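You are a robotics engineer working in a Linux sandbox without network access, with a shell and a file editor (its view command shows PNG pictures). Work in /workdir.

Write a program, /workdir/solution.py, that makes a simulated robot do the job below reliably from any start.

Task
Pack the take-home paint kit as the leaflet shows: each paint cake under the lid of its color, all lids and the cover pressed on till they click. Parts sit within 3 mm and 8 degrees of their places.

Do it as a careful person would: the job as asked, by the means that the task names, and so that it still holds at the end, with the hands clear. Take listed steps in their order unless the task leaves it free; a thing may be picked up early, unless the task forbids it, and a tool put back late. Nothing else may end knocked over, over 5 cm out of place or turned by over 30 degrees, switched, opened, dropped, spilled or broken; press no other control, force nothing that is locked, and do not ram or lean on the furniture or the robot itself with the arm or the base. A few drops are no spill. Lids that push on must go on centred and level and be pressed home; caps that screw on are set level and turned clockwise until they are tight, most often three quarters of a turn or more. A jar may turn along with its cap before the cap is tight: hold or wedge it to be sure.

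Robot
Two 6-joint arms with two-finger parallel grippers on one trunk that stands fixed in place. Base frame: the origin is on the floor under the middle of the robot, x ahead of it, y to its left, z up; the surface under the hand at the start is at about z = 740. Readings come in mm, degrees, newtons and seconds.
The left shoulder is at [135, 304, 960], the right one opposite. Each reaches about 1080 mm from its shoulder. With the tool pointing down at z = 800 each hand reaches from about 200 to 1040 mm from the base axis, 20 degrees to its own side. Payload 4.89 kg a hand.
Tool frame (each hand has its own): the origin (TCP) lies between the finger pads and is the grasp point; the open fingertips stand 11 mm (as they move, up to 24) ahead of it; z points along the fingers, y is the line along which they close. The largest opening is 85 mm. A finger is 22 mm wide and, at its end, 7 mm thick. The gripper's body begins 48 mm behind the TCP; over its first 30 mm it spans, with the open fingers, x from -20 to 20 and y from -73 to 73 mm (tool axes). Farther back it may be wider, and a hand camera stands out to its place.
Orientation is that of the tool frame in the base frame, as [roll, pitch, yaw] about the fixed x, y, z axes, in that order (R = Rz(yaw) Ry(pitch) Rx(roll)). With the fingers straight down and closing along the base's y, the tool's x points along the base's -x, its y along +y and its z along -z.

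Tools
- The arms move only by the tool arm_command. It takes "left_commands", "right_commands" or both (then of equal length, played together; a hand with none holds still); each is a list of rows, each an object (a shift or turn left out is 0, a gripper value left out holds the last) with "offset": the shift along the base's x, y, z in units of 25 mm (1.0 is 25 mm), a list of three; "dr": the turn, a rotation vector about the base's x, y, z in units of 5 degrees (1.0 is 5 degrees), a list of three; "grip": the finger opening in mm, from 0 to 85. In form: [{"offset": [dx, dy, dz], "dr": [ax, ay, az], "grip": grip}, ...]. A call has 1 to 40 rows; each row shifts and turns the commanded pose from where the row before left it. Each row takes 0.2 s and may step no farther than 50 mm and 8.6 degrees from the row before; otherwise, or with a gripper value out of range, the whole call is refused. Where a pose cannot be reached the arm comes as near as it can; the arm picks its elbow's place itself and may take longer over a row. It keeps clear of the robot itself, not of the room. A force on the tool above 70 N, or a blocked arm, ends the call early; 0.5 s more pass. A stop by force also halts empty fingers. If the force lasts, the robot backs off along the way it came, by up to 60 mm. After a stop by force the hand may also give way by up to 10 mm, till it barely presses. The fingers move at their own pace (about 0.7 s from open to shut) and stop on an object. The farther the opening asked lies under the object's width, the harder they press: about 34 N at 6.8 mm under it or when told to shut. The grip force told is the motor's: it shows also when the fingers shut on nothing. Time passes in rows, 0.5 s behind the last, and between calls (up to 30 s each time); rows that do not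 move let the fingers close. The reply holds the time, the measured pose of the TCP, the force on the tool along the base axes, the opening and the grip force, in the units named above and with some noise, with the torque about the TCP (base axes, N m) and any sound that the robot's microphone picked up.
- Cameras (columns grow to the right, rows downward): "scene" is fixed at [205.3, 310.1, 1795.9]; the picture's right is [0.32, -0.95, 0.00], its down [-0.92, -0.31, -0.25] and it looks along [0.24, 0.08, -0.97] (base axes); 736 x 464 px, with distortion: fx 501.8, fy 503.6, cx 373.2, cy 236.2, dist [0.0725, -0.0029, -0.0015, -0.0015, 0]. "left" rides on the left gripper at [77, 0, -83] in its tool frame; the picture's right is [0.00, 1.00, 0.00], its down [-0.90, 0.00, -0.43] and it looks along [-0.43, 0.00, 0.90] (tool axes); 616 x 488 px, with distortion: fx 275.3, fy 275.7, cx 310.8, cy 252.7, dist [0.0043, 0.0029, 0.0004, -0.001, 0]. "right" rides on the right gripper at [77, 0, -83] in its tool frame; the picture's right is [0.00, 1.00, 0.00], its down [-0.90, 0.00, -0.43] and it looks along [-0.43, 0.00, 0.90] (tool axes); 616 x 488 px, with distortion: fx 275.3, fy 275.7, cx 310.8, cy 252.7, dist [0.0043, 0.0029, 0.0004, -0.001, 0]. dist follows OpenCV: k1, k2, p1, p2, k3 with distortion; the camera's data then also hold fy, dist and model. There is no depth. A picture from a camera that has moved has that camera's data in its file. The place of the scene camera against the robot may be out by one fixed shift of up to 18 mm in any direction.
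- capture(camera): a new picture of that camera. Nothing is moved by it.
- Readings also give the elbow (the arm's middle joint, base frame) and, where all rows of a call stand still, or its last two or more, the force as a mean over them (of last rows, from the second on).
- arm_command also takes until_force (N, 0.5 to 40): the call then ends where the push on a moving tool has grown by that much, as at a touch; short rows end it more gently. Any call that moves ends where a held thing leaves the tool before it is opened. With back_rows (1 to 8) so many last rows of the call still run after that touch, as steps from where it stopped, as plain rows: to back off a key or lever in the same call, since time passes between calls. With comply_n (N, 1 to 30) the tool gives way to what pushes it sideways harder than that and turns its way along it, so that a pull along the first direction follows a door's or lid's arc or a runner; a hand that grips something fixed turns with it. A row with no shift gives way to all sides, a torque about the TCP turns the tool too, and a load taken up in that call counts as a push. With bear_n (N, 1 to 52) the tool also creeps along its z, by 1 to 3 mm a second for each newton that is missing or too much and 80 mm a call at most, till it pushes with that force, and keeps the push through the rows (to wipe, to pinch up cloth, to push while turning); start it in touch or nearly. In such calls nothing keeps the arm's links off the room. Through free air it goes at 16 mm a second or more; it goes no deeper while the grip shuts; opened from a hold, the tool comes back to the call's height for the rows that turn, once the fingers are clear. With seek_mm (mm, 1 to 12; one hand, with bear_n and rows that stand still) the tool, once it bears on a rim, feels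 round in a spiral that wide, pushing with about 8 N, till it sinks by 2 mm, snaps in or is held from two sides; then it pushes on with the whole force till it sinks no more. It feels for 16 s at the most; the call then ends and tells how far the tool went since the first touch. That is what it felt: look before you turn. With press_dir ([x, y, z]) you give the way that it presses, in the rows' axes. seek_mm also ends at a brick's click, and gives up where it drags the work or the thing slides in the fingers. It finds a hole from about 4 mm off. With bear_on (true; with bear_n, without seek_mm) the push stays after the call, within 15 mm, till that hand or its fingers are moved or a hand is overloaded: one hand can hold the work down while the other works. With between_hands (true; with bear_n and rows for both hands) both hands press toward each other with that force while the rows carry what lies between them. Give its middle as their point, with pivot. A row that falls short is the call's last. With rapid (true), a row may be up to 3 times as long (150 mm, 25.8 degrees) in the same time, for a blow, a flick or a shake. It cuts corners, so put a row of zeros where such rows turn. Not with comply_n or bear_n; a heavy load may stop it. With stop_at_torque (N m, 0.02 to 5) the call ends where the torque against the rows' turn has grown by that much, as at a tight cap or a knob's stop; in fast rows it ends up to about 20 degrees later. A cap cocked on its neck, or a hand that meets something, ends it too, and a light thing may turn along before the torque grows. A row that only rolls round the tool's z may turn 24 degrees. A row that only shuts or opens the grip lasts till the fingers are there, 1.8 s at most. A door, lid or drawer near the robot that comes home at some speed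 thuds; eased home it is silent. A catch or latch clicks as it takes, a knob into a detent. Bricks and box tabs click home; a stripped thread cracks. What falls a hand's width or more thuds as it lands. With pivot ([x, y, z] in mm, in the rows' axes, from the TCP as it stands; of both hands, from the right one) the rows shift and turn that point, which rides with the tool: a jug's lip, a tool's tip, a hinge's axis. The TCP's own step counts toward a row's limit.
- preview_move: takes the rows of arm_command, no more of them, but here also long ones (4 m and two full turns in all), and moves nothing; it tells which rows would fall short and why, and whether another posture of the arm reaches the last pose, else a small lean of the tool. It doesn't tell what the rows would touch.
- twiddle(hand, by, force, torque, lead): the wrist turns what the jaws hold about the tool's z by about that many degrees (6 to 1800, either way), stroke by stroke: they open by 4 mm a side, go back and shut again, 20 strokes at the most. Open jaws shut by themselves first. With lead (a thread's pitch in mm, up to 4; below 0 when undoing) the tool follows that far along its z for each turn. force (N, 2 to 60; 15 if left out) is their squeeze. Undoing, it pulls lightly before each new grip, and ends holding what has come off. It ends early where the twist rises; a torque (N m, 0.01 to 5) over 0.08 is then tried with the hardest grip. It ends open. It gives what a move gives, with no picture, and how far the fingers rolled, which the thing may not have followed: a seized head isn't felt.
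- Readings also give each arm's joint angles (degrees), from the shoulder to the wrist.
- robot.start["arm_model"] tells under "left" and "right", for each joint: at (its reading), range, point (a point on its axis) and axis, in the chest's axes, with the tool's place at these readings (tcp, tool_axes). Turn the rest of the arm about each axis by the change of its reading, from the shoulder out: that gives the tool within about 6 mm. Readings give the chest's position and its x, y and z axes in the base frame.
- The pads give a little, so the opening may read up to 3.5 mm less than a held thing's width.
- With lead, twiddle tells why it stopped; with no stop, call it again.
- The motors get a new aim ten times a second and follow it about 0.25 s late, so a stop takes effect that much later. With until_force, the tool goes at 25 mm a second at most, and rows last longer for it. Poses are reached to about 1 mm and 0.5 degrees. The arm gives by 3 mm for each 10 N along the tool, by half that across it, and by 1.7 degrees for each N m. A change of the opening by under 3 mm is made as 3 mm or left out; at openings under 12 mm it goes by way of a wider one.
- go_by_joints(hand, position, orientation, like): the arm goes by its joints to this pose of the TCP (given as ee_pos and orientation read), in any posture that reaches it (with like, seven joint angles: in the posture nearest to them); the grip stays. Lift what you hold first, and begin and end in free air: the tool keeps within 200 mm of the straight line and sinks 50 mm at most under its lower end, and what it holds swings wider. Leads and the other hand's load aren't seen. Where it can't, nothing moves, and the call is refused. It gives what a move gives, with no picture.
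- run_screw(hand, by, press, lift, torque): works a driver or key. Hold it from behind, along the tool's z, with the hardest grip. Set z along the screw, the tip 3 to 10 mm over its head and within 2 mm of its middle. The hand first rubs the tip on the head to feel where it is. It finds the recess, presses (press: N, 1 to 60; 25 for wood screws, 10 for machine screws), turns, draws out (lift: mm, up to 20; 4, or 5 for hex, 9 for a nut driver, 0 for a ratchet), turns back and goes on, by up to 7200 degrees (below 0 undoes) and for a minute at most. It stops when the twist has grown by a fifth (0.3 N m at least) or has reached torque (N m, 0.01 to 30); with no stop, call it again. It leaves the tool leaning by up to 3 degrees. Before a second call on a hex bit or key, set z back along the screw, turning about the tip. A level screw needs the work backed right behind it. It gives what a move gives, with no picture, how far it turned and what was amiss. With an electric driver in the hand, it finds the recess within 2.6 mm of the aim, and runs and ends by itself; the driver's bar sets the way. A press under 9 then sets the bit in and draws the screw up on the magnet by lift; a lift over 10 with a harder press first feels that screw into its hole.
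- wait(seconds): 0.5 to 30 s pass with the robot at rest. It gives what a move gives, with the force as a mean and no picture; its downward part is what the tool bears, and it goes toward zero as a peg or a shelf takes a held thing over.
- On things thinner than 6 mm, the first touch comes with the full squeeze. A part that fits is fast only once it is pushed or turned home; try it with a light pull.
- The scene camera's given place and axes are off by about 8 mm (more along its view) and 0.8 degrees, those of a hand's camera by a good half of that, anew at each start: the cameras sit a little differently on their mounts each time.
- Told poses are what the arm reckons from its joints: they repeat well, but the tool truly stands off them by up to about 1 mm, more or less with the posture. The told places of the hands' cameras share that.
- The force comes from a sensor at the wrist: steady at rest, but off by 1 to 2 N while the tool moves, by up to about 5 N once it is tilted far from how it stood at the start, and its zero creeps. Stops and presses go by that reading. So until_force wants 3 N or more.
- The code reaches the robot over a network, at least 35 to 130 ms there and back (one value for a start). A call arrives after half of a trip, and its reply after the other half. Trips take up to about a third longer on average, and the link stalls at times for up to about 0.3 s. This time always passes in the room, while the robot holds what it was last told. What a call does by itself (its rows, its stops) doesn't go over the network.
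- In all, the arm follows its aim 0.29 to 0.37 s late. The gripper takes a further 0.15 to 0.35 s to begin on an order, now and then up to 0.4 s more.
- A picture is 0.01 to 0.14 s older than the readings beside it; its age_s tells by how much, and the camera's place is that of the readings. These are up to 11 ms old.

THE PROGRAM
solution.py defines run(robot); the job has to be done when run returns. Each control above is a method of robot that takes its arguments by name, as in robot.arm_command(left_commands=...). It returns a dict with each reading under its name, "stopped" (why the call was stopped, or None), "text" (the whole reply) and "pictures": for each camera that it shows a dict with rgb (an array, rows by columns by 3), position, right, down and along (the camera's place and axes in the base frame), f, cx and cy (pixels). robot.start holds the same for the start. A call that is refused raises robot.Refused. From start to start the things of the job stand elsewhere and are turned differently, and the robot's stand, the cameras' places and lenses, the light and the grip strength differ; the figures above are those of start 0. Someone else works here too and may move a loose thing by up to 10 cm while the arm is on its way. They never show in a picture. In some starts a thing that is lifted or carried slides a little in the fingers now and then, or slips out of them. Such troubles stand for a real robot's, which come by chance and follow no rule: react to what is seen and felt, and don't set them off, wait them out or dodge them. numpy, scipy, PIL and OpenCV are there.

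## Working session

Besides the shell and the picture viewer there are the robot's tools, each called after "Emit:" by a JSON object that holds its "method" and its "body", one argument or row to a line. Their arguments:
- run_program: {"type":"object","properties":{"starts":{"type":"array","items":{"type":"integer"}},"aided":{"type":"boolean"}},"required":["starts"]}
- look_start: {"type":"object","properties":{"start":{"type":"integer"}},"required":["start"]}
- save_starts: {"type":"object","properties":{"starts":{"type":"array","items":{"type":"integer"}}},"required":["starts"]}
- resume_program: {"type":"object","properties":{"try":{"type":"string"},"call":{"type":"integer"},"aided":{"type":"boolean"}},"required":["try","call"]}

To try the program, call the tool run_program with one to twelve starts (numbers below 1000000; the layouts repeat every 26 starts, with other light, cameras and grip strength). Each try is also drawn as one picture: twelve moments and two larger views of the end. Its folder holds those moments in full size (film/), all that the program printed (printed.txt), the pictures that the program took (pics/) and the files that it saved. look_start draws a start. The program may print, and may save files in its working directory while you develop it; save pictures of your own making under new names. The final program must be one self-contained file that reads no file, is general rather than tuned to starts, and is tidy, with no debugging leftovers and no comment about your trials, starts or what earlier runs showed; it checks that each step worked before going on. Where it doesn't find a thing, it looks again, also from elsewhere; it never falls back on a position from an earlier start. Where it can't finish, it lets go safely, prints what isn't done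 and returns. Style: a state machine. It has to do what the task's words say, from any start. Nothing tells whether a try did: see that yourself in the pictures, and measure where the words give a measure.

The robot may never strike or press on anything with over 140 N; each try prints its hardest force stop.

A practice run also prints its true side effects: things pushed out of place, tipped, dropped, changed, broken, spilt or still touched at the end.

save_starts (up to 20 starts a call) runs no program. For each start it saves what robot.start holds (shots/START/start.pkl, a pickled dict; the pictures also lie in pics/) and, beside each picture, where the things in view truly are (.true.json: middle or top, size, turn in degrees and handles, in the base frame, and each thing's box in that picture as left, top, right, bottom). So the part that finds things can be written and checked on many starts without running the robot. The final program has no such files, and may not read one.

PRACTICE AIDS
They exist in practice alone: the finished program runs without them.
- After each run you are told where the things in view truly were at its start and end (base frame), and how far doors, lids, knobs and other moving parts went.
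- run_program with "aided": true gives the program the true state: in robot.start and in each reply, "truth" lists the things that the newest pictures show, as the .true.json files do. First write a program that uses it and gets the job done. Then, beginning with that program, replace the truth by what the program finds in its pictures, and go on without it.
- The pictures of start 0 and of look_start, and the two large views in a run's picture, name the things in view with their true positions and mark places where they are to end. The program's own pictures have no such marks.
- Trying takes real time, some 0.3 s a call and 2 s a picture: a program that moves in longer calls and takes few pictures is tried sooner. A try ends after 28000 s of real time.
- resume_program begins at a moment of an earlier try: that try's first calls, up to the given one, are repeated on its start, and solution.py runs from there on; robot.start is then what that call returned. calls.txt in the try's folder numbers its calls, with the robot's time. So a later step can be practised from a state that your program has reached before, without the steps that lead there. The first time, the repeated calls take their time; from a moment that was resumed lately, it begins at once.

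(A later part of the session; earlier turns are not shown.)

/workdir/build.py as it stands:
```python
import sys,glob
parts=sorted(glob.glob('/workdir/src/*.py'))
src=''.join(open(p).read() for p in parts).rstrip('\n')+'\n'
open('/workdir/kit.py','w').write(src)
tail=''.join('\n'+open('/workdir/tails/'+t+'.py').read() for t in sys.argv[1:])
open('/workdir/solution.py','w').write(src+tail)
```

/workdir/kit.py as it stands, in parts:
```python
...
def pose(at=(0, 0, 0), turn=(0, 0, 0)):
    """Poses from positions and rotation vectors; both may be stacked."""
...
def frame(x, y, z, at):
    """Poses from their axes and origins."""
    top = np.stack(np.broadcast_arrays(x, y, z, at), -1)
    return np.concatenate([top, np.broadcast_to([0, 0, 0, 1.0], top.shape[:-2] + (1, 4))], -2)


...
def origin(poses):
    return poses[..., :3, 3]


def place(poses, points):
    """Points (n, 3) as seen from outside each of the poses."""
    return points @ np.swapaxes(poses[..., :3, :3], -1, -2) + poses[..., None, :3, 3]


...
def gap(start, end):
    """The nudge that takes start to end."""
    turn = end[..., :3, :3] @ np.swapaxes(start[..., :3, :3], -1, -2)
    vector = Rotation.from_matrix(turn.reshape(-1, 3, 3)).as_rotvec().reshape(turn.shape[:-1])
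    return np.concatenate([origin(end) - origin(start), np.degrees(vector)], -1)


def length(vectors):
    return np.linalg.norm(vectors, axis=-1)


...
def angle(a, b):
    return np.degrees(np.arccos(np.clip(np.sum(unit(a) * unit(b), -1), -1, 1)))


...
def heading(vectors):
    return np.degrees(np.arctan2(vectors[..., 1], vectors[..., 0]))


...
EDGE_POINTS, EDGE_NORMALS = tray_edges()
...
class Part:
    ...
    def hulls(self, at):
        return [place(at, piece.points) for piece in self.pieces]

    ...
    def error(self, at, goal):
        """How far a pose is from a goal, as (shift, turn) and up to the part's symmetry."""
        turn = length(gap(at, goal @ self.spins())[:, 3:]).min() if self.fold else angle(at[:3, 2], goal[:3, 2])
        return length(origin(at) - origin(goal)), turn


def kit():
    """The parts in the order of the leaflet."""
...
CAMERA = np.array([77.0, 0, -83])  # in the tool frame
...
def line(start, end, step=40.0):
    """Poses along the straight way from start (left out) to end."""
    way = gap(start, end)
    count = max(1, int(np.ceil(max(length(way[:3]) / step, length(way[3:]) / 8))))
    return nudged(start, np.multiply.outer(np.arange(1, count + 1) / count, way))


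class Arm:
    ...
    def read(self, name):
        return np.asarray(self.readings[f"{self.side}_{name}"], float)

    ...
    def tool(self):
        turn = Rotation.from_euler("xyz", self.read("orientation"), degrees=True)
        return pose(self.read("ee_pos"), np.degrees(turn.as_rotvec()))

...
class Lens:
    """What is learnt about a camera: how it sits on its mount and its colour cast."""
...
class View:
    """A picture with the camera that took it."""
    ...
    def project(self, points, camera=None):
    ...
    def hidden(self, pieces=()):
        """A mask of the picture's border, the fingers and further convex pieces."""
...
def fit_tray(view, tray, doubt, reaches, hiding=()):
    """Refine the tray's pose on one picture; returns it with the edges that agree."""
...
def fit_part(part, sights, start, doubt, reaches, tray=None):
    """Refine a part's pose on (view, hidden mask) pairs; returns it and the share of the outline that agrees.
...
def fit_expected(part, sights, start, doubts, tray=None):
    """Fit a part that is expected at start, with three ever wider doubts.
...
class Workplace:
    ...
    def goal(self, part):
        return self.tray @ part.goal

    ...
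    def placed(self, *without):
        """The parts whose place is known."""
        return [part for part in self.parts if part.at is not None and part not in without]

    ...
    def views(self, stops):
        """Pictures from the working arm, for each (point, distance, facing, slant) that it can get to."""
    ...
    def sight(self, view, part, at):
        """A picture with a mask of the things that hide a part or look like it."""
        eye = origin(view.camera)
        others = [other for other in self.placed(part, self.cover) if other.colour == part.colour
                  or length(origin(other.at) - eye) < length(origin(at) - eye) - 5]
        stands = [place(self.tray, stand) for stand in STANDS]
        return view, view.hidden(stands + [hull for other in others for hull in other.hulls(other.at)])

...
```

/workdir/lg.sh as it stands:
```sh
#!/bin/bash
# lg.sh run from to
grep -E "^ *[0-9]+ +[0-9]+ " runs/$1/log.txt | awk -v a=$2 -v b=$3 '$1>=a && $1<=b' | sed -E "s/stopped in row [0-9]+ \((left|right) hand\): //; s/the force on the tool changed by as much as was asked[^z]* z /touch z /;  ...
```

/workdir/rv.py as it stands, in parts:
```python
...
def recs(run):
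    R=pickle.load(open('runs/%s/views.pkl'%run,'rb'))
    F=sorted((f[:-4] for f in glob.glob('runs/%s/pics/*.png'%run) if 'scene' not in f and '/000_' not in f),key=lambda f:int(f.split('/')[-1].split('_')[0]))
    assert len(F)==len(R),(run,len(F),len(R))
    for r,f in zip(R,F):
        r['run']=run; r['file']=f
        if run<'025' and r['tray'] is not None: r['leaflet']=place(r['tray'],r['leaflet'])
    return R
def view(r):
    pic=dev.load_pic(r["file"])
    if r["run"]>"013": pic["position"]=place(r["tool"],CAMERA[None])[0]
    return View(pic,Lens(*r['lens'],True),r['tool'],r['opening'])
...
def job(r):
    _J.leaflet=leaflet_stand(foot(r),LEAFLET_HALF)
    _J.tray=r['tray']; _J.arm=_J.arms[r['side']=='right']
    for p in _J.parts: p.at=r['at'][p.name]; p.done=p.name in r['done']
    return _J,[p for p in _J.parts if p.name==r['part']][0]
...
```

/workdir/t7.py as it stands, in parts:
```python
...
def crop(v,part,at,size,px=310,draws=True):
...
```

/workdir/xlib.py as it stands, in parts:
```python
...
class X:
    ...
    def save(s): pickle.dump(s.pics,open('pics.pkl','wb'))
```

```bash
cd /workdir && cat > cv1.py <<'E'
import json,pickle,sys
from kit import *
from PIL import Image, ImageDraw
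np.set_printoptions(suppress=True,precision=1,linewidth=200)
R=pickle.load(open('runs/032_start260011/views.pkl','rb'))
r=[x for x in R if x['state']=='align' and x['part']=='cover'][0]
lens=Lens(*r['lens'],True); held0=r['held']; print('held',gap(np.eye(4),held0))
cover=kit()[-1]
CAM=frame(np.array([0,1.,0]),np.array([-0.9,0,-0.43]),np.array([-0.43,0,0.9]),CAMERA)
def load(run,n,opening=14):
    p=json.load(open(f'runs/{run}/pics/{n}_left.json')); p['rgb']=np.asarray(Image.open(f'runs/{run}/pics/{n}_left.png').convert('RGB'))
    v=View(p,lens); return p,v
p,v=load('032_start260011',452)
CAM=np.linalg.inv(r['tool'])@v.told
tiles=[]
for run,n in [('032_start260011',452),('031_start260011',458),('031_start260011',463),('031_start260011',468),('031_start260011',474),('031_start260011',480)]:
    p,v=load(run,n); tool=v.told@np.linalg.inv(CAM)
    u,_,w=np.linalg.svd(tool[:3,:3]); tool[:3,:3]=u@w
    v=View(p,lens,tool,14)
    axes = np.kron(np.eye(2), tool[:3, :3])
    doubts = [axes @ np.diag(np.square(d)) @ axes.T for d in [(0.5, 0.7, 0.4, 1, 1, 1), (4, 0.7, 4, 1, 1, 1), (5, 1.5, 5, 5, 12, 5)]]
    exp=tool@held0 if n<=458 else tool@held
    fits=[fit_part(cover,[(v,v.hidden())],exp,d,(14,9,5,3,2,2)[s:]) for d,s in zip(doubts,(2,0,0))]
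    at,ag=fit_expected(cover,[(v,v.hidden())],exp,doubts); held=np.linalg.inv(tool)@at
    print(n,'tilt %.1f'%angle(tool[:3,2],-Z),[('%.2f'%f[1],axes.T@gap(exp,f[0])) for f in fits])
    im=Image.fromarray(v.rgb).resize((616*4,488*4),Image.LANCZOS); d=ImageDraw.Draw(im)
    for P,c in((tool@held0,'red'),(at,'yellow')):
        px=v.project(place(P,cover.pieces[0].points)); h=cv2.convexHull(px.astype(np.float32)).reshape(-1,2)
        d.line([tuple((q+.5)*4) for q in list(h)+[h[0]]],fill=c)
    im=im.crop((260*4,210*4,370*4,380*4)); ImageDraw.Draw(im).text((3,3),str(n),fill='yellow'); tiles.append(im)
W=Image.new('RGB',(440*3,680*2))
for i,t in enumerate(tiles): W.paste(t,(i%3*440,i//3*680))
W.save('v/a.png')
E
python cv1.py
```

```text
held [  -1.     0.    22.1   -0.4 -150.     0.5]
452 tilt 30.1 [('0.68', array([ 0.8,  1.4,  0.5,  0.1, -0. ,  0. ])), ('0.73', array([ 0.4,  1.5,  1.4,  0.2, -0.3, -0.1])), ('0.71', array([ 0.2,  1.5,  1.8,  0.2, -0.6, -0.1]))]
458 tilt 30.3 [('0.28', array([ 0. ,  1. ,  0. ,  0.5, -0.1,  1. ])), ('0.77', array([3.6, 1.2, 7. , 0.6, 0. , 0.5])), ('0.79', array([ 3.5,  1.4,  7.2,  0.6, -0. ,  0.1]))]
463 tilt 30.2 [('0.73', array([-0.1,  0.1, -0. , -0.1, -1.2, -0.5])), ('0.69', array([-0. ,  0. , -0.2, -0.1, -1.1, -0.3])), ('0.72', array([-0.5,  0.3,  0.5, -0.2, -1.7, -0.7]))]
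468 tilt 28.8 [('0.56', array([-1.3,  0.1, -0.4,  0.1,  2.3,  0.1])), ('0.61', array([-1.7,  0.1, -2.1,  0.1,  0.1,  0. ])), ('0.76', array([ 0.3, -0.1,  1.4,  0.4,  8.2,  0.1]))]
474 tilt 37.0 [('0.50', array([-1. ,  0.2, -0.4, -0.1,  2.2, -0.3])), ('0.52', array([-1. ,  0.2, -2.8, -0.3,  0.2, -0.4])), ('0.67', array([ 1.5,  0.2, -0.7, -0.1,  7.1, -0.5]))]
480 tilt 44.1 [('0.68', array([-0.1,  0. ,  0.1, -0.2,  2.9, -0. ])), ('0.64', array([-0.8,  0.1,  1.3, -0.2,  2.7, -0.1])), ('0.69', array([ 0.2,  0. , -0.2, -0.5,  3.4,  0.3]))]
```

View /workdir/v/a.png

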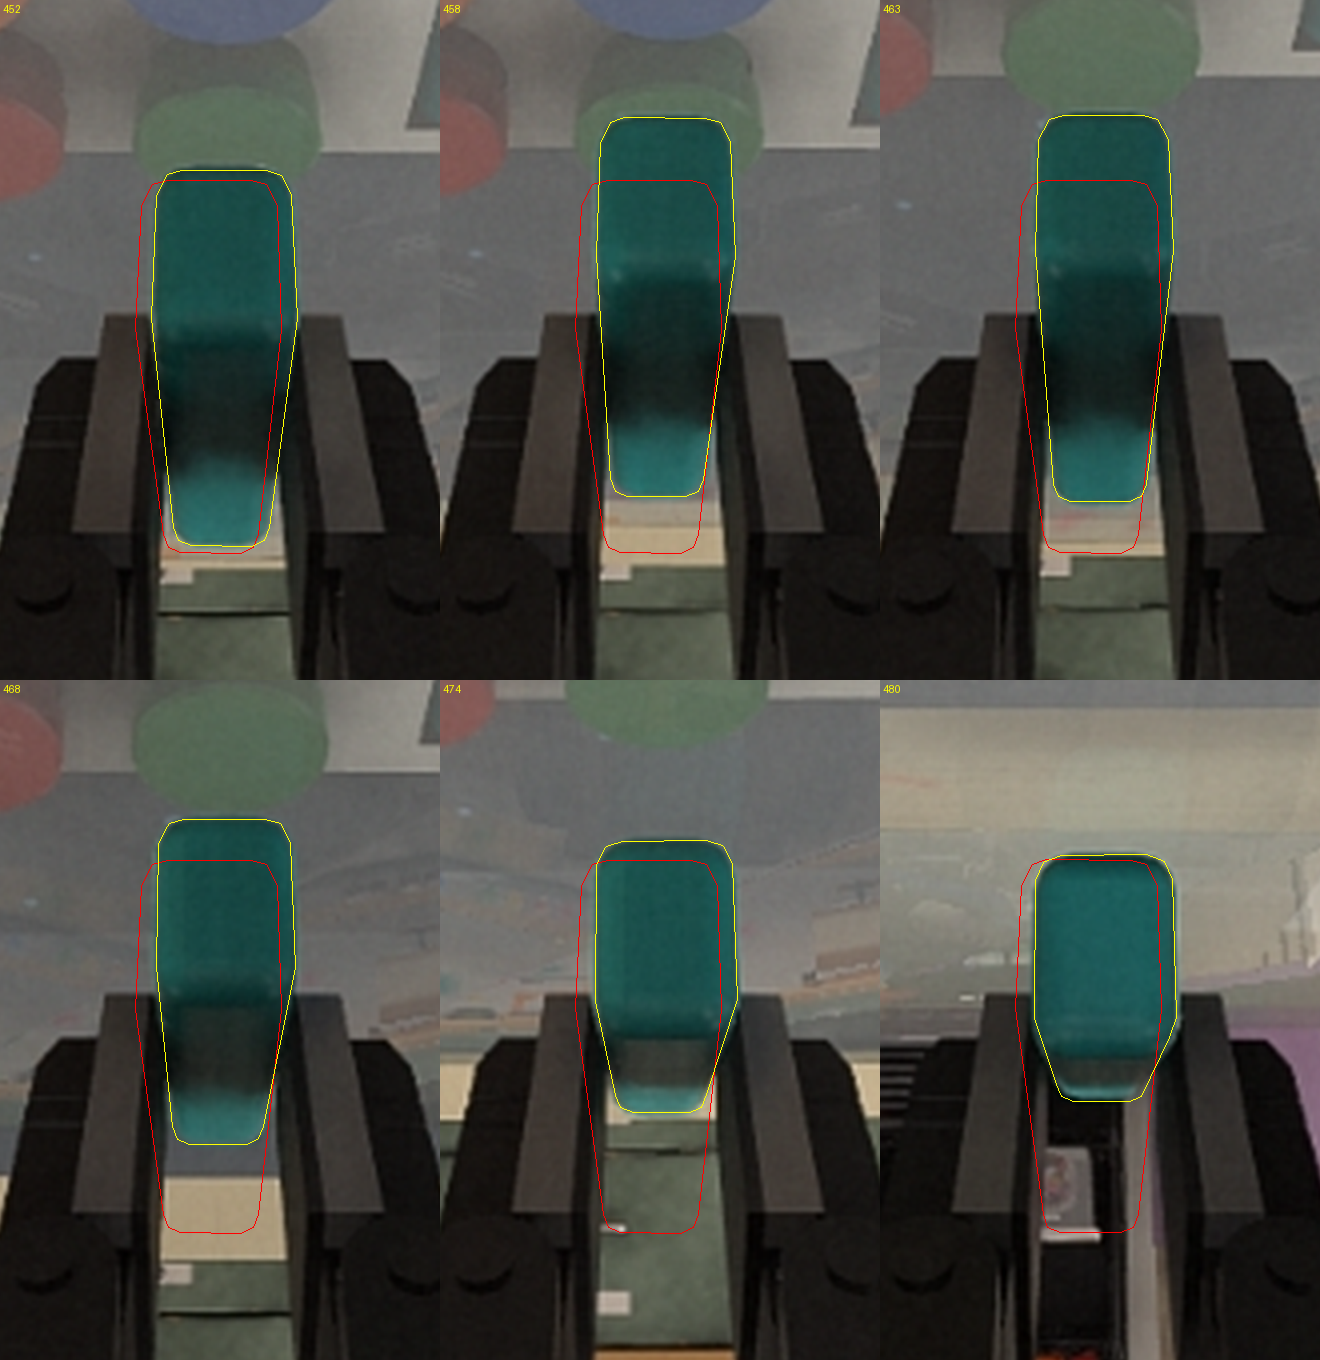

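```bash
cd /workdir && cat > cv2_.py <<'E'
exec(open('cv1.py').read().split('tiles=[]')[0])
tray0=r['tray']; print(origin(tray0),heading(tray0[:3,0]))
tray=tray0
for run,n in [('032_start260011',452)]+[('031_start260011',k) for k in (430,432,434,436,438,458,463,468,474,487,501,507)]:
    p,v=load(run,n); tool=v.told@np.linalg.inv(CAM)
    u,_,w=np.linalg.svd(tool[:3,:3]); tool[:3,:3]=u@w
    v=View(p,lens,tool,14)
    best=None
    for dx,dy in product((-12,-6,0,6,12),repeat=2):
        t,m=fit_tray(v,tray0@pose((dx,dy,0)),np.array([4,4,.01,.01,.01,2]),(5,3,2,2))
        if best is None or len(m[0])>best[0]: best=(len(m[0]),t)
    print(n,'tool in tray0',origin(np.linalg.inv(tray0)@tool),'tilt %.1f'%angle(tool[:3,2],-Z),'tray',best[0],gap(np.eye(4),np.linalg.inv(tray0)@best[1]))
E
python cv2_.py
```

```text
held [  -1.     0.    22.1   -0.4 -150.     0.5]
[778.1  63.9 770.6] -45.002684766628896
452 tool in tray0 [ -0.   23.  108.8] tilt 30.1 tray 122 [-0.6  0.3 -0.  -0.  -0.  -0.2]
430 tool in tray0 [-51.   44.   66.1] tilt 0.5 tray 59 [-2.8  1.3 -0.  -0.   0.  -0.2]
432 tool in tray0 [ 15.    4.3 159.7] tilt 0.3 tray 197 [-1.3  1.5 -0.   0.   0.   0. ]
434 tool in tray0 [ 15.  -22.  110.5] tilt 0.2 tray 112 [-1.2  1.9 -0.   0.   0.  -0.1]
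436 tool in tray0 [ 26.3   8.3 111.5] tilt 0.2 tray 142 [-1.   1.7 -0.   0.  -0.  -0. ]
438 tool in tray0 [  0.9  30.1 112.2] tilt 0.3 tray 117 [-0.8  1.  -0.  -0.  -0.  -0. ]
458 tool in tray0 [  0.3  23.2 109. ] tilt 30.3 tray 115 [-0.8 -0.  -0.  -0.  -0.  -0.1]
463 tool in tray0 [ -0.3  24.1 115.9] tilt 30.2 tray 117 [ -0.2 -16.   -0.   -0.   -0.   -0. ]
468 tool in tray0 [  1.2  23.9 115.5] tilt 28.8 tray 106 [ -0.1 -16.4  -0.   -0.   -0.   -0.1]
474 tool in tray0 [  1.3  20.  114.5] tilt 37.0 tray 95 [ -0.  -16.6  -0.   -0.   -0.   -0.1]
487 tool in tray0 [ 14.8   4.9 160.5] tilt 0.3 tray 183 [ -0.6 -14.7  -0.    0.    0.   -0. ]
501 tool in tray0 [  1.2  23.3 107. ] tilt 7.5 tray 125 [ -0.4 -14.7  -0.    0.   -0.   -0.1]
507 tool in tray0 [  0.9 -12.  108.9] tilt 7.9 tray 123 [  0.1 -15.5  -0.    0.   -0.   -0.2]
```

```bash
cd /workdir && cat > cv3.py <<'E'
import json,pickle,sys,glob,os
from kit import *
from PIL import Image
np.set_printoptions(suppress=True,precision=1,linewidth=200)
R=pickle.load(open('runs/032_start78009/views.pkl','rb'))
lens={}; 
for x in R: lens[x['side']]=Lens(*x['lens'],True)
r=[x for x in R if x['state']=='align' and x['side']=='left'][0]; tray0=r['tray']
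tray=tray0; last=None
for f in sorted(glob.glob('runs/031_start78009/pics/*_left.png')):
    n=int(os.path.basename(f)[:3])
    p=json.load(open(f[:-3]+'json')); p['rgb']=np.asarray(Image.open(f).convert('RGB')); v=View(p,lens['left'])
    px=v.project(place(tray,EDGE_POINTS)); 
    if ((px>0)&(px<(616,488))).all(1).mean()<.5 or length(origin(v.camera)-origin(tray))>330: continue
    best=None
    for dx,dy in product((-5,0,5),repeat=2):
        t,m=fit_tray(v,tray0@pose((dx,dy,0)),np.array([4,4,.01,.01,.01,2]),(4,2,2))
        if best is None or len(m[0])>best[0]: best=(len(m[0]),t)
    if best[0]>95: print(n,best[0],gap(np.eye(4),np.linalg.inv(tray0)@best[1])[[0,1,5]],end=' | ')
E
python cv3.py
```

```text
6 368 [ 1.  -1.8  0. ] | 9 382 [ 0.5 -1.4 -0. ] | 11 396 [ 0.5 -1.4 -0. ] | 14 389 [ 0.6 -1.1 -0. ] | 16 400 [ 0.7 -1.4 -0. ] | 18 368 [ 0.3 -1.5 -0. ] | 21 400 [ 0.4 -1.4  0. ] | 24 381 [ 0.  -0.3 -0. ] | 55 240 [ 0.3 -0.7 -0. ] | 62 369 [ 0.9 -0.3  0. ] | 64 265 [ 0.8 -2.6 -0. ] | 76 316 [ 1.2 -0.9  0. ] | 83 323 [ 1.  -1.2  0.1] | 100 220 [ 0.5 -0.3  0.2] | 107 192 [ 1.2 -0.9  0.1] | 109 307 [-0.1 -1.6 -0. ] | 111 228 [ 0.1 -1.3  0. ] | 128 122 [ 0.7 -1.2  0.1] | 136 281 [ 1.5 -0.9  0.1] | 143 283 [ 1.  -1.2  0.1] | 145 143 [ 0.4 -2.8  0.2] | 151 232 [ 0.9 -0.7  0.1] | 158 155 [ 0.9 -0.9 -0. ] | 172 199 [0.4 0.5 0.3] | 179 216 [ 1.2 -0.3  0.1] | 187 169 [ 0.7 -0.8  0.1] | 193 190 [ 1.  -1.4  0.1] | 206 110 [ 1.6 -1.7  0.2] | 213 136 [ 1.6 -0.8  0.1] | 227 142 [-2.1 -1.6 -0.1] | 233 200 [ 0.9 -1.1  0.1] | 239 170 [1.2 0.1 0.1] | 247 247 [ 0.7 -0.6  0. ] | 253 129 [-1.2 -0.2  0. ] | 259 111 [ 0.8 -0.1  0.1] | 266 129 [-0.8 -1.5  0.1] | 324 111 [-0.2 -3.1 -0.1] | 331 117 [-0.4 -3.  -0.1] | 339 105 [ 0.3 -3.  -0.2] | 345 117 [-0.1 -3.1 -0.1] | 359 114 [-0.  -2.8 -0.1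] | 365 139 [ 0.5 -3.   0. ] | 389 141 [-1.2 -2.3 -0.1] | 391 128 [-1.3 -3.3 -0.2] | 393 135 [-1.1 -0.7 -0.1] | 396 153 [-2.9 -1.3 -0. ] | 398 122 [-1.7 -4.2 -0.1] | 400 147 [-1.1 -3.7  0. ] | 413 124 [-1.1 -0.8  0.1] | 415 135 [-1.3 -0.6 -0.1] | 421 220 [-0.4 -2.6 -0. ] | 423 101 [-1.6 -1.8  0. ] | 425 127 [-1.4 -0.2 -0. ] | 434 218 [-7.1 -2.8  0.2] | 437 128 [-7.2 -0.7 -0. ] | 439 134 [-8.5 -1.1  0.1] | 441 96 [-7.7 -4.3  0.1] | 444 209 [-7.7 -2.5  0.1] | 446 122 [-7.3 -2.2  0. ] | 448 137 [-6.9 -2.   0.2] | 450 139 [-7.  -2.5  0.1] | 452 97 [-7.7 -0.5 -0.1] | 454 122 [-8.3 -0.9  0.1] | 460 105 [-7.4 -1.4  0. ] | 462 123 [-8.2 -1.   0.1] | 502 110 [-6.8 -3.9  0.2] | 509 134 [-6.2 -3.   0.3] | 
```

```bash
cd /workdir && ls runs/031_start78009/pics/*.png | sed 's/.*\///' | tail -32 | tr '\n' ' '; sed -n 340,412p runs/031_start78009/calls.txt | tr '\n' ';' | sed 's/ s arm_command/a/g; s/ s capture/C/g'; cat > mont.py <<'E'
import sys,glob
from PIL import Image, ImageDraw
run=sys.argv[1]; ns=list(map(int,sys.argv[2:]))
W=Image.new('RGB',(4*462,(len(ns)+3)//4*366))
for i,n in enumerate(ns):
    im=Image.open(glob.glob(f'runs/{run}/pics/{n:03d}_*.png')[0]).convert('RGB').resize((462,366),Image.LANCZOS)
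    ImageDraw.Draw(im).text((3,3),str(n),fill='yellow')
    W.paste(im,((i%4)*462,(i//4)*366))
W.save('v/a.png')
E
python mont.py 031_start78009 396 400 406 413 421 423 425 434 2>&1 | tail -1
```

```text
421_left.png 423_left.png 425_left.png 427_left.png 434_left.png 437_left.png 439_left.png 441_left.png 442_left.png 444_left.png 446_left.png 448_left.png 450_left.png 452_left.png 454_left.png 456_left.png 457_left.png 460_left.png 462_left.png 464_left.png 472_left.png 474_left.png 476_left.png 478_left.png 481_left.png 483_left.png 491_left.png 493_left.png 495_left.png 497_left.png 502_left.png 509_left.png 340 617.5a;341 617.5C;342 619.6a;343 619.7C;344 623.1a;345 623.2C;346 626.6a;347 626.7C;348 632.8a;349 633.0C;350 636.4a;351 636.5C;352 639.9a;353 640.0C;354 642.9a;355 643.0C;356 645.8a;357 647.6a;358 649.0a;359 650.4a;360 650.5C;361 651.5a;362 653.9a;363 655.7a;364 657.5a;365 659.1a;366 659.2C;367 665.0a;368 665.1C;369 668.5a;370 668.6C;371 672.0a;372 672.1C;373 673.5a;374 676.3a;375 676.4C;376 680.5a;377 680.6C;378 684.0a;379 684.1C;380 687.5a;381 687.5C;382 691.0a;383 692.0a;384 694.4a;385 699.3a;386 700.7a;387 703.4a;388 703.5C;389 707.6a;390 707.7C;391 711.1a;392 711.3C;393 714.7a;394 714.8C;395 715.7C;396 718.5a;397 718.6C;398 721.5a;399 721.6C;400 724.4a;401 724.5C;402 727.3a;403 727.5C;404 734.0a;405 734.0C;406 737.4a;407 737.5C;408 740.9a;409 741.1C;410 742.0C;411 748.0a;412 748.1C;IndexError: list index out of range
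```

```bash
cd /workdir && python mont.py 031_start78009 391 398 400 413 415 421 423 425 427 434 437 444 2>&1 | tail -1;  ls runs/031_start78009/pics/*.png | sed 's/.*\///' | tail -50 | head -20| tr '\n' ' '
```

```text
367_left.png 369_left.png 371_left.png 373_left.png 379_left.png 385_left.png 387_left.png 389_left.png 391_left.png 393_left.png 396_left.png 398_left.png 400_left.png 405_left.png 411_left.png 413_left.png 415_left.png 418_left.png 421_left.png 423_left.png 
```

View /workdir/v/a.png

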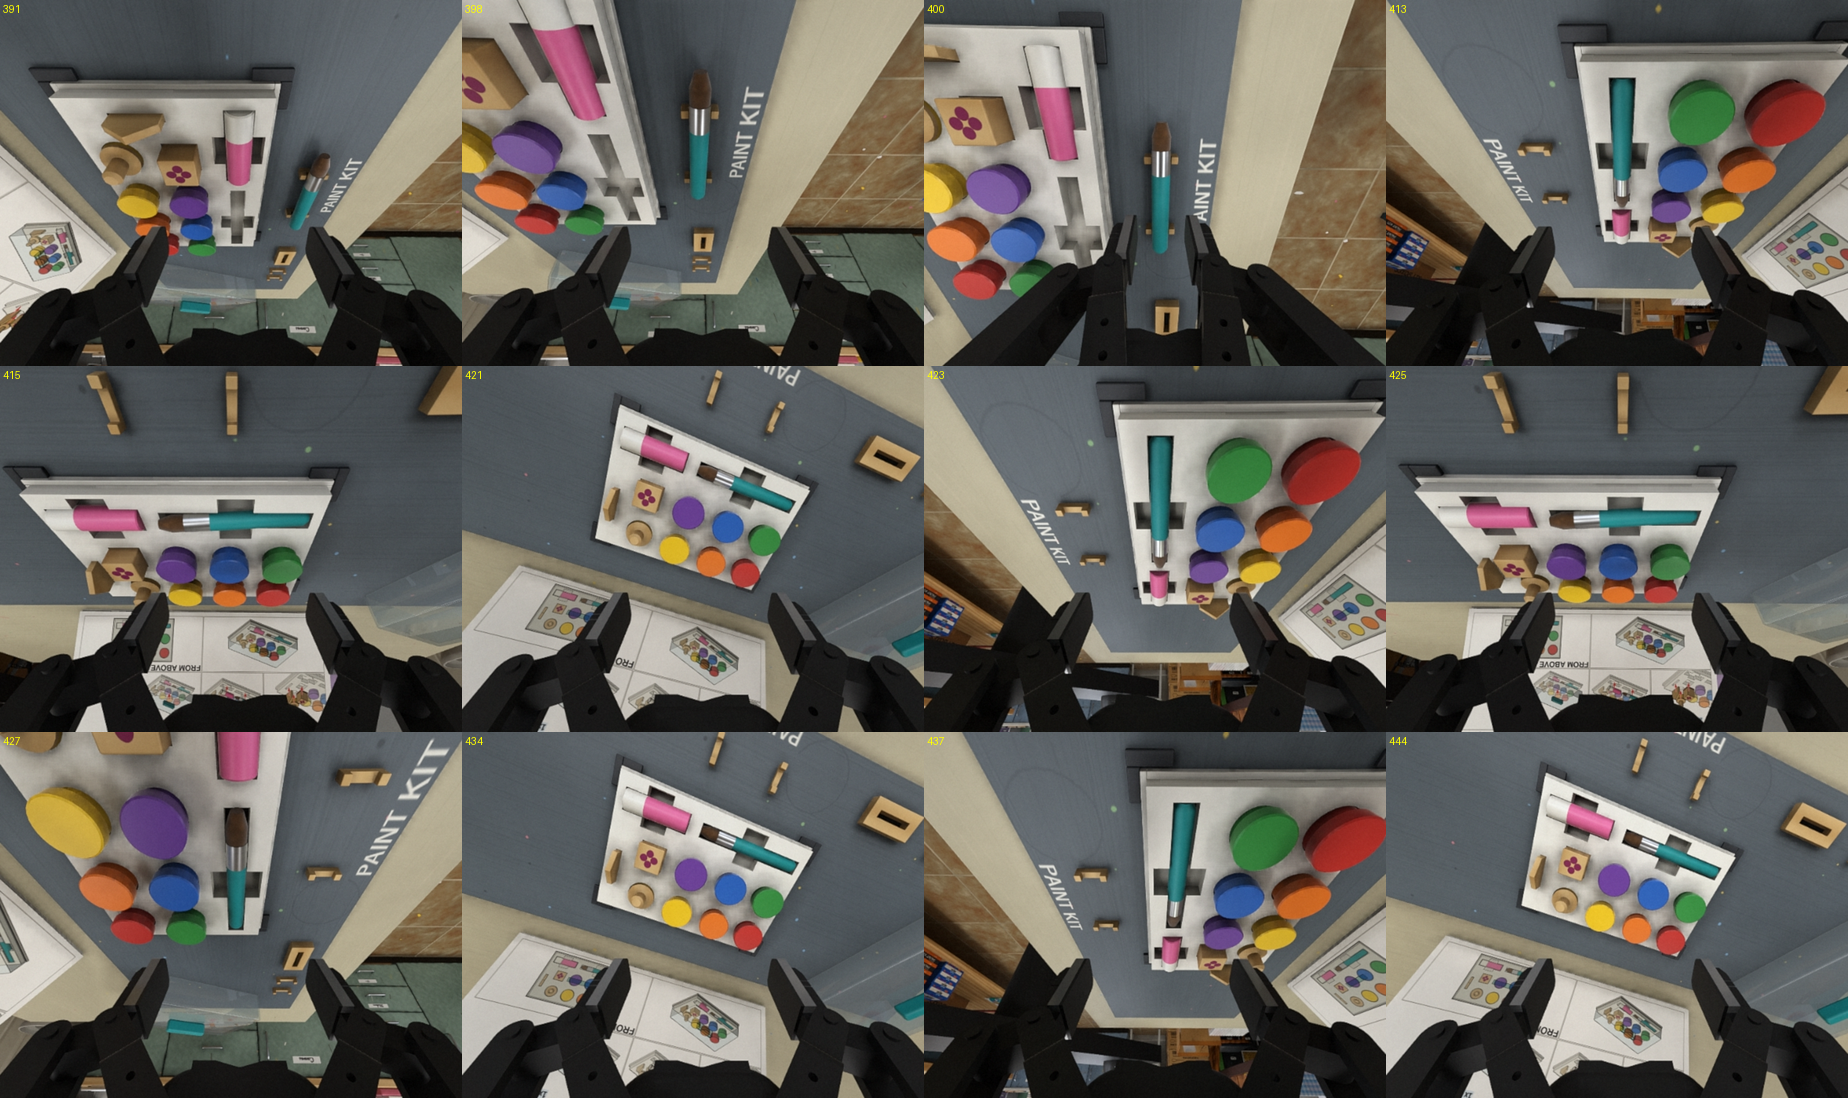

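```bash
cd /workdir && ls runs/*/views.pkl | wc -l; ls -d runs/*/ | sed 's/_.*//' | sort | uniq -c | tail -14 | tr '\n' ' '; echo; for f in runs/02[4-9]*/log.txt runs/03*/log.txt; do grep -H -E "does not sit right|nudge" $f | sed 's/runs\///; s/\/log.txt//' | cut -c1-110; done; ./lg.sh 032_start260011 314 336
```

```text
89
      8 runs/019      12 runs/020       8 runs/021       1 runs/022       1 runs/023      12 runs/024       1 runs/025       1 runs/026      12 runs/027       1 runs/028       1 runs/029      12 runs/030      12 runs/031       2 runs/032 
024_start26: 361   679 nudge house -> CHOOSE 
024_start26: 373   702 nudge house -> CHOOSE 
024_start28: 271   502 nudge green lid -> CHOOSE 
024_start28: 283   523 nudge green lid -> CHOOSE 
024_start28: 295   545 nudge green lid -> CHOOSE 
024_start28: 307   567 nudge green lid -> CHOOSE 
024_start28: 319   590 nudge green lid -> CHOOSE 
024_start28: 331   612 nudge green lid -> CHOOSE 
024_start28: 343   634 nudge green lid -> CHOOSE 
024_start28: 355   657 nudge green lid -> CHOOSE 
024_start28: 603  1080 !! verify cover Setback('it does not sit right')
024_start31: 507   958 nudge brush -> CHOOSE 
024_start31: 519   982 nudge brush -> CHOOSE 
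024_start37: 398   693 nudge brush -> CHOOSE 
024_start37: 410   713 nudge brush -> CHOOSE 
024_start37: 422   736 nudge brush -> CHOOSE 
024_start41: 356   678 !! nudge house Setback('the fingers did not meet it')
024_start41: 367   701 !! nudge house Setback('the fingers did not meet it')
024_start41: 378   724 !! nudge house Setback('the fingers did not meet it')
024_start41: 389   747 !! nudge house Setback('the fingers did not meet it')
024_start41: 400   770 !! nudge house Setback('the fingers did not meet it')
024_start41: 411   792 !! nudge house Setback('the fingers did not meet it')
024_start41: 422   815 !! nudge house Setback('the fingers did not meet it')
024_start41: 433   838 !! nudge house Setback('the fingers did not meet it')
024_start41: 444   861 !! nudge house Setback('the fingers did not meet it')
024_start41: 455   884 !! nudge house Setback('the fingers did not meet it')
024_start43: 388   714 nudge dauber -> CHOOSE 
024_start43: 406   748 nudge dauber -> CHOOSE 
027_start52: 431   778 nudge brush -> CHOOSE 
027_start52: 445   801 nudge brush -> CHOOSE 
027_start52: 459   825 nudge brush -> CHOOSE 
027_start66: 290   514 !! nudge orange lid Setback('the fingers did not meet it')
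027_start66: 303   537 !! nudge orange lid Setback('the fingers did not meet it')
027_start66: 316   559 !! nudge orange lid Setback('the fingers did not meet it')
027_start66: 329   581 !! nudge orange lid Setback('the fingers did not meet it')
027_start66: 345   609 nudge orange lid -> CHOOSE 
027_start66: 356   628 !! nudge orange lid Setback('the fingers did not meet it')
027_start66: 369   653 !! nudge orange lid Setback('the fingers did not meet it')
027_start66: 382   675 !! nudge orange lid Setback('the fingers did not meet it')
027_start66: 395   697 !! nudge orange lid Setback('the fingers did not meet it')
027_start66: 408   721 !! nudge orange lid Setback('the fingers did not meet it')
027_start68: 574  1025 nudge brush -> CHOOSE 
027_start68: 590  1062 nudge brush -> CHOOSE 
027_start68: 606  1104 nudge brush -> CHOOSE 
027_start72: 356   630 !! verify red lid Setback('it does not sit right')
027_start72: 498   894 !! verify stamp Setback('it does not sit right')
028_start66: 300   535 nudge orange lid -> CHOOSE 
030_start102: 526   980 nudge brush -> CHOOSE 
030_start102: 539  1005 nudge brush -> CHOOSE 
030_start83: 408   781 nudge brush -> CHOOSE 
032_start260011: 325   544 !! verify dauber Setback('it does not sit right')
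 316 527 {uf: 5} touch z 801.2 F [0.0, 0.6, 1.6] 
 316 530 insert dauber -> RELEASE rest [0.4 0.1 -0.7 -0.1 0.1 0.]
 319 532 fit dauber 0.53 0.72* 0.74 [-2.9 -0. 4.1 -0.2 0.8 0.1]
 325 544 fit dauber 0.42 0.49* 0.49 [0.1 -0.1 -3.2 -0.3 -0.3 -0.3]
 325 544 !! verify dauber Setback('it does not sit right')
 326 545 recover dauber -> FIND 
 328 548 tray 167 [0.5 0.3 0. -0. 0. -0.2]
 328 548 tray 167 [1.6 -0.8 0. -0. 0. -0.2]
 328 548 track dauber -> FIND [778.1 63.9 770.6] -45.0
 334 559 locate dauber 0.51 [768.4 -12.1 774.4] tilt 3
 334 559 find dauber -> PLAN at [768.4 -12.1 774.4] tilt 3 TRUE d=[-0.6 -0.1 -1.6] tilt 0
 335 559 fit dauber 0.51 0.70* 0.68 [-2. -2.4 4.7 0.3 0.1 -0.1]
```

```bash
cd /workdir && cat raw.py; ls *.py | tr '\n' ' '; cat tails/drop.py; cat mkres.py
```

```text
from rv import *
import sys
I=[];L=[]
a=sys.argv[1:]
for i in range(0,len(a),3):
    for r in recs(a[i]):
        if int(a[i+1])<=r['n']<=int(a[i+2]): I.append(cv2.imread(r['file']+'.png')); L.append(r['n'])
sheet(I,'v/a.png',3,scale=.8,labels=L)
b1.py build.py cv1.py cv2_.py cv3.py d1.py d2.py d3.py d4.py d5.py dev.py e1.py h1.py h2.py kin_t.py kit.py mkres.py mont.py o1.py o2.py o3.py o4.py o5.py o6.py o7.py p1.py p2.py raw.py rec.py rv.py s1.py s2.py sheet.py shp.py solution.py solution_plain_031.py sub.py t1.py t10.py t11.py t12.py t13.py t14.py t15.py t16.py t17.py t18.py t2.py t3.py t4.py t5.py t6.py t7.py t8.py t9.py xlib.py # practice only: lets parts fall on the way, to try the recovery
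_follow=Arm.follow
def follow(arm,path,**o):
    j=G['job']
    if 'rng' not in G: G['rng']=np.random.default_rng(int(np.asarray(j.robot.start['pictures']['scene']['rgb']).sum())+SALT); G['dropped']=set()
    if G['state']=='carry' and j.part.name not in G['dropped'] and len(path)>2:
        G['dropped'].add(j.part.name)
        if G['rng'].random()<RATE(j.part):
            k=int(G['rng'].integers(1,len(path))); P=np.concatenate([[arm.tool],path[:k+1]]); rows=gap(P[:-1],P[1:])
            C=[{"offset":(r[:3]/25).tolist(),"dr":(r[3:]/5).tolist(),"grip":0.0 if i<k-2 else min(85.,j.move.width+14.)} for i,r in enumerate(rows)][:40]
            arm.readings.update(arm.robot.arm_command(**{arm.side+'_commands':C})); r=arm.send(np.zeros((1,6)))
            log('DROP',j.part.name,origin(arm.tool)); return dict(r,stopped='DROP')
    return _follow(arm,path,**o)
Arm.follow=follow
SALT=3
RATE=lambda p: 0.15 if "cake" in p.name or "lid" in p.name else 0.95 if p.name=="house" else 0.6
# mkres.py RUN N [STATE]: solution.py that restores the job as it was at call N of RUN
import sys,os,base64,pickle
os.system('python build.py log')
from rv import *
run,n=sys.argv[1],int(sys.argv[2]); state=(sys.argv[3:]+['CHOOSE'])[0]
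R=[r for r in recs(run) if r['n']<=n]; r=R[-1]
lens={x['side']:([a.tolist() for a in x['lens']],x['tray'].tolist()) for x in R if x['lens'][0].any()}
D=dict(lens=lens,side=r['side'],tray=r['tray'].tolist(),foot=foot(r).tolist(),at={k:None if v is None else v.tolist() for k,v in r['at'].items()},done=r['done'],part=r['part'])
s=open('solution.py').read()
s=s.replace("steps = State.FIND_TRAY,","steps = restore(self),")
s+='''
D=%r
def restore(j):
    for a in j.arms:
        if a.side in D['lens']:
            (m,g),t=D['lens'][a.side]; a.lens=Lens(np.array(m),np.array(g),True); a.tray=np.array(t)
        a.grip=round(a.opening,1) if a.opening<85 else 85.
    j.arm=j.arms[D['side']=='right']; j.tray=np.array(D['tray'])
    j.home=min(j.arms,key=lambda arm: length(origin(j.tray)-arm.base))
    j.leaflet=leaflet_stand(np.array(D['foot']),LEAFLET_HALF)
    for p in j.parts:
        p.at=None if D['at'][p.name] is None else np.array(D['at'][p.name]); p.done=p.name in D['done']
        if p.name==D['part']: j.part=p
    j.inspected=len(D['done'])>=17 and %r
    N[0]=%d; j.jolted=True
    if os.environ.get('X') or %r: _c=Job.choose; Job.choose=lambda j: State.DONE if [p for p in j.parts if p.name==D['part']][0].done else _c(j)
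    return State.%s
'''%(D,D['part']=='cover',n,'only' in sys.argv,state)
open('solution.py','w').write(s); print(r['n'],r['state'],r['part'],len(r['done']))
```

```bash
cd /workdir && cat rv.py sheet.py | head -70; ./lg.sh 032_start260011 335 348; grep calibrate runs/032*/log.txt | cut -c1-150
```

```text
from kit import *
import pickle,dev,glob
from sheet import sheet
from t7 import crop
np.set_printoptions(suppress=True,linewidth=200,precision=1)
K={p.name:p for p in kit()}
def recs(run):
    R=pickle.load(open('runs/%s/views.pkl'%run,'rb'))
    F=sorted((f[:-4] for f in glob.glob('runs/%s/pics/*.png'%run) if 'scene' not in f and '/000_' not in f),key=lambda f:int(f.split('/')[-1].split('_')[0]))
    assert len(F)==len(R),(run,len(F),len(R))
    for r,f in zip(R,F):
        r['run']=run; r['file']=f
        if run<'025' and r['tray'] is not None: r['leaflet']=place(r['tray'],r['leaflet'])
    return R
def view(r):
    pic=dev.load_pic(r["file"])
    if r["run"]>"013": pic["position"]=place(r["tool"],CAMERA[None])[0]
    return View(pic,Lens(*r['lens'],True),r['tool'],r['opening'])
class Fake:
    Refused=KeyError
    def __init__(s): s.start=dev.start(0)
_J=Job(Fake())
def foot(r):
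    P0=leaflet_stand(np.eye(4),LEAFLET_HALF)[0]; return np.vstack([np.linalg.lstsq(np.c_[P0,np.ones(8)],r['leaflet'],rcond=None)[0].T,[0,0,0,1]])
def job(r):
    _J.leaflet=leaflet_stand(foot(r),LEAFLET_HALF)
    _J.tray=r['tray']; _J.arm=_J.arms[r['side']=='right']
    for p in _J.parts: p.at=r['at'][p.name]; p.done=p.name in r['done']
    return _J,[p for p in _J.parts if p.name==r['part']][0]
def firm_fit(r,v,doubt=(0.6,1.5,0.4,1,1.5,1),reaches=(4,2,2)):
    J,p=job(r); e=v.tool@r['held']; A=np.kron(np.eye(2),v.tool[:3,:3])
    at,sc=fit_part(p,[J.sight(v,p,e)],e,A@np.diag(np.square(doubt))@A.T,reaches)
    return p,at,sc,A.T@gap(e,at)
import sys,cv2,numpy as np
def sheet(files,out,cols=3,scale=1.0,labels=None):
    ims=[cv2.imread(f) if isinstance(f,str) else f for f in files]
    ims=[cv2.resize(i,None,fx=scale,fy=scale,interpolation=cv2.INTER_CUBIC if scale>1 else cv2.INTER_AREA) for i in ims]
    h=max(i.shape[0] for i in ims); w=max(i.shape[1] for i in ims)
    rows=(len(ims)+cols-1)//cols
    S=np.zeros((rows*h,cols*w,3),np.uint8)
    for k,i in enumerate(ims):
        if labels: cv2.putText(i,str(labels[k]),(5,20),0,0.6,(0,255,255),2)
        S[k//cols*h:k//cols*h+i.shape[0],k%cols*w:k%cols*w+i.shape[1]]=i
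    cv2.imwrite(out,S)
 335 559 fit dauber 0.51 0.70* 0.68 [-2. -2.4 4.7 0.3 0.1 -0.1]
 341 573 fit dauber 0.45* 0.49 0.49 [0.6 0. -0.9 -1. -0.1 -0.1]
 341 573 verify dauber -> CHOOSE at [768.2 -12.2 777.1] tilt 0 TRUE d=[-0.8 -0.2 1.1] tilt 0
 347 585 locate stick 0.74 [943.8 421.7 763.1] tilt 89
 347 585 find stick -> PLAN at [943.8 421.7 763.1] tilt 89 TRUE d=[0.8 -0.3 1.1] tilt 0
 347 585 plan stick -> AIM l 5.5 w21 tilt 0/0 inc 0 open 17/9 el 36/79
runs/032_start260011/log.txt:  20    37 calibrate yellow cake -> CALIBRATE right [778.1  63.9 770.6] -45.0 [0. 0. 0. 0. 0. 0.]
runs/032_start260011/log.txt:  36    66 calibrate yellow cake -> SURVEY right [777.8  63.9 770.2] -44.9 [-1.1  2.  -3.2  0.3  0.1  0.2]
runs/032_start78009/log.txt:  20    37 calibrate yellow cake -> CALIBRATE right [849.2  64.9 770.7] -44.9 [0. 0. 0. 0. 0. 0.]
runs/032_start78009/log.txt:  36    65 calibrate yellow cake -> SURVEY right [848.2  64.6 769.8] -45.0 [ 1.4 -2.8  7.5  0.6 -0.2 -0.2]
```

```bash
cd /workdir && nproc && cat > vf.py <<'E'
from rv import *
import sys,os
from multiprocessing import Pool
def groups(run):
    R=recs(run); out=[]; i=0
    while i<len(R):
        r=R[i]
        if r['state']=='verify':
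            k=i
            while k+1<len(R) and R[k+1]['state']=='verify' and R[k+1]['part']==r['part'] and R[k+1]['n']-R[k]['n']<=3: k+=1
            out.append((r['part'],R[i:i+1],k))
            if k>i: out.append((r['part'],R[i+1:k+1],k))
            i=k
        elif r['state']=='inspect':
            k=i
            while k+1<len(R) and R[k+1]['state']=='inspect' and R[k+1]['n']-R[k]['n']<=3: k+=1
            for name in K:
                if 'cake' not in name and name!='cover': out.append((name,R[i+1:k+1],k))
            i=k
        i+=1
    return R,out
def truth_err(r,p,J):
    T=r['truth'] or []; T=T['things'] if isinstance(T,dict) else T
    T=[t for t in T if p.name.split()[-1] in t['name']]
    if not T: return None
    g=origin(J.goal(p)); t=min(T,key=lambda t:length(g-t['centre']))
    return np.array(t['centre'])-g,t['tilt']
def anchored(J,v,doubt):
    hiding=[h for o in J.placed(J.cover) for h in o.hulls(o.at)]
    tray,m=fit_tray(v,J.tray,np.array(doubt),(4,2,2),hiding)
    fix=J.tray@np.linalg.inv(tray); v.camera=fix@v.camera; v.tool=fix@v.tool
    return len(m[0]),gap(J.tray,tray)
def one(run):
    res=[]
    try: R,G=groups(run)
    except AssertionError: return res
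    for name,rs,k in G:
        if not rs or name=='cover': continue
        J,_=job(rs[-1]); p=[q for q in J.parts if q.name==name][0]
        if p.at is None: continue
        row=dict(run=run,n=rs[-1]['n'],name=name,nv=len(rs),state=rs[0]['state'],truth=truth_err(rs[-1],p,J))
        for key,doubt in (('A',None),('B',(1.5,1.5,1.5,.3,.3,.4)),('C',(1.5,1.5,.25,.1,.1,.4))):
            V=[view(r) for r in rs]
            if doubt: row[key+'t']=[anchored(J,v,doubt) for v in V]
            S=[J.sight(v,p,p.at) for v in V]
            doubts = (0.7, 0.7, 0.6, 1.5, 1.5, 1.5), (4, 4, 4, 1.5, 1.5, 1.5), (4, 4, 4, 12, 12, 12)
            F=[fit_part(p,S,p.at,d,(14,9,5,3,2,2)[s:],J.tray) for d,s in zip(doubts,(2,0,0))]
            row[key]=[(a,*p.error(at,J.goal(p)),origin(at-J.goal(p))) for at,a in F]
        res.append(row)
    return res
if __name__=='__main__':
    runs=sorted(f.split('/')[1] for f in glob.glob('runs/*/views.pkl') if f[5:8]>='019')
    with Pool(int(sys.argv[1])) as P: out=sum(P.map(one,runs,1),[])
    pickle.dump(out,open('vf.pkl','wb')); print(len(out))
E
time OMP_NUM_THREADS=1 OPENBLAS_NUM_THREADS=1 python vf.py $(nproc)
```

```text
2
1520
real	3m19.138s
user	6m12.741s
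sys	0m6.036s
```

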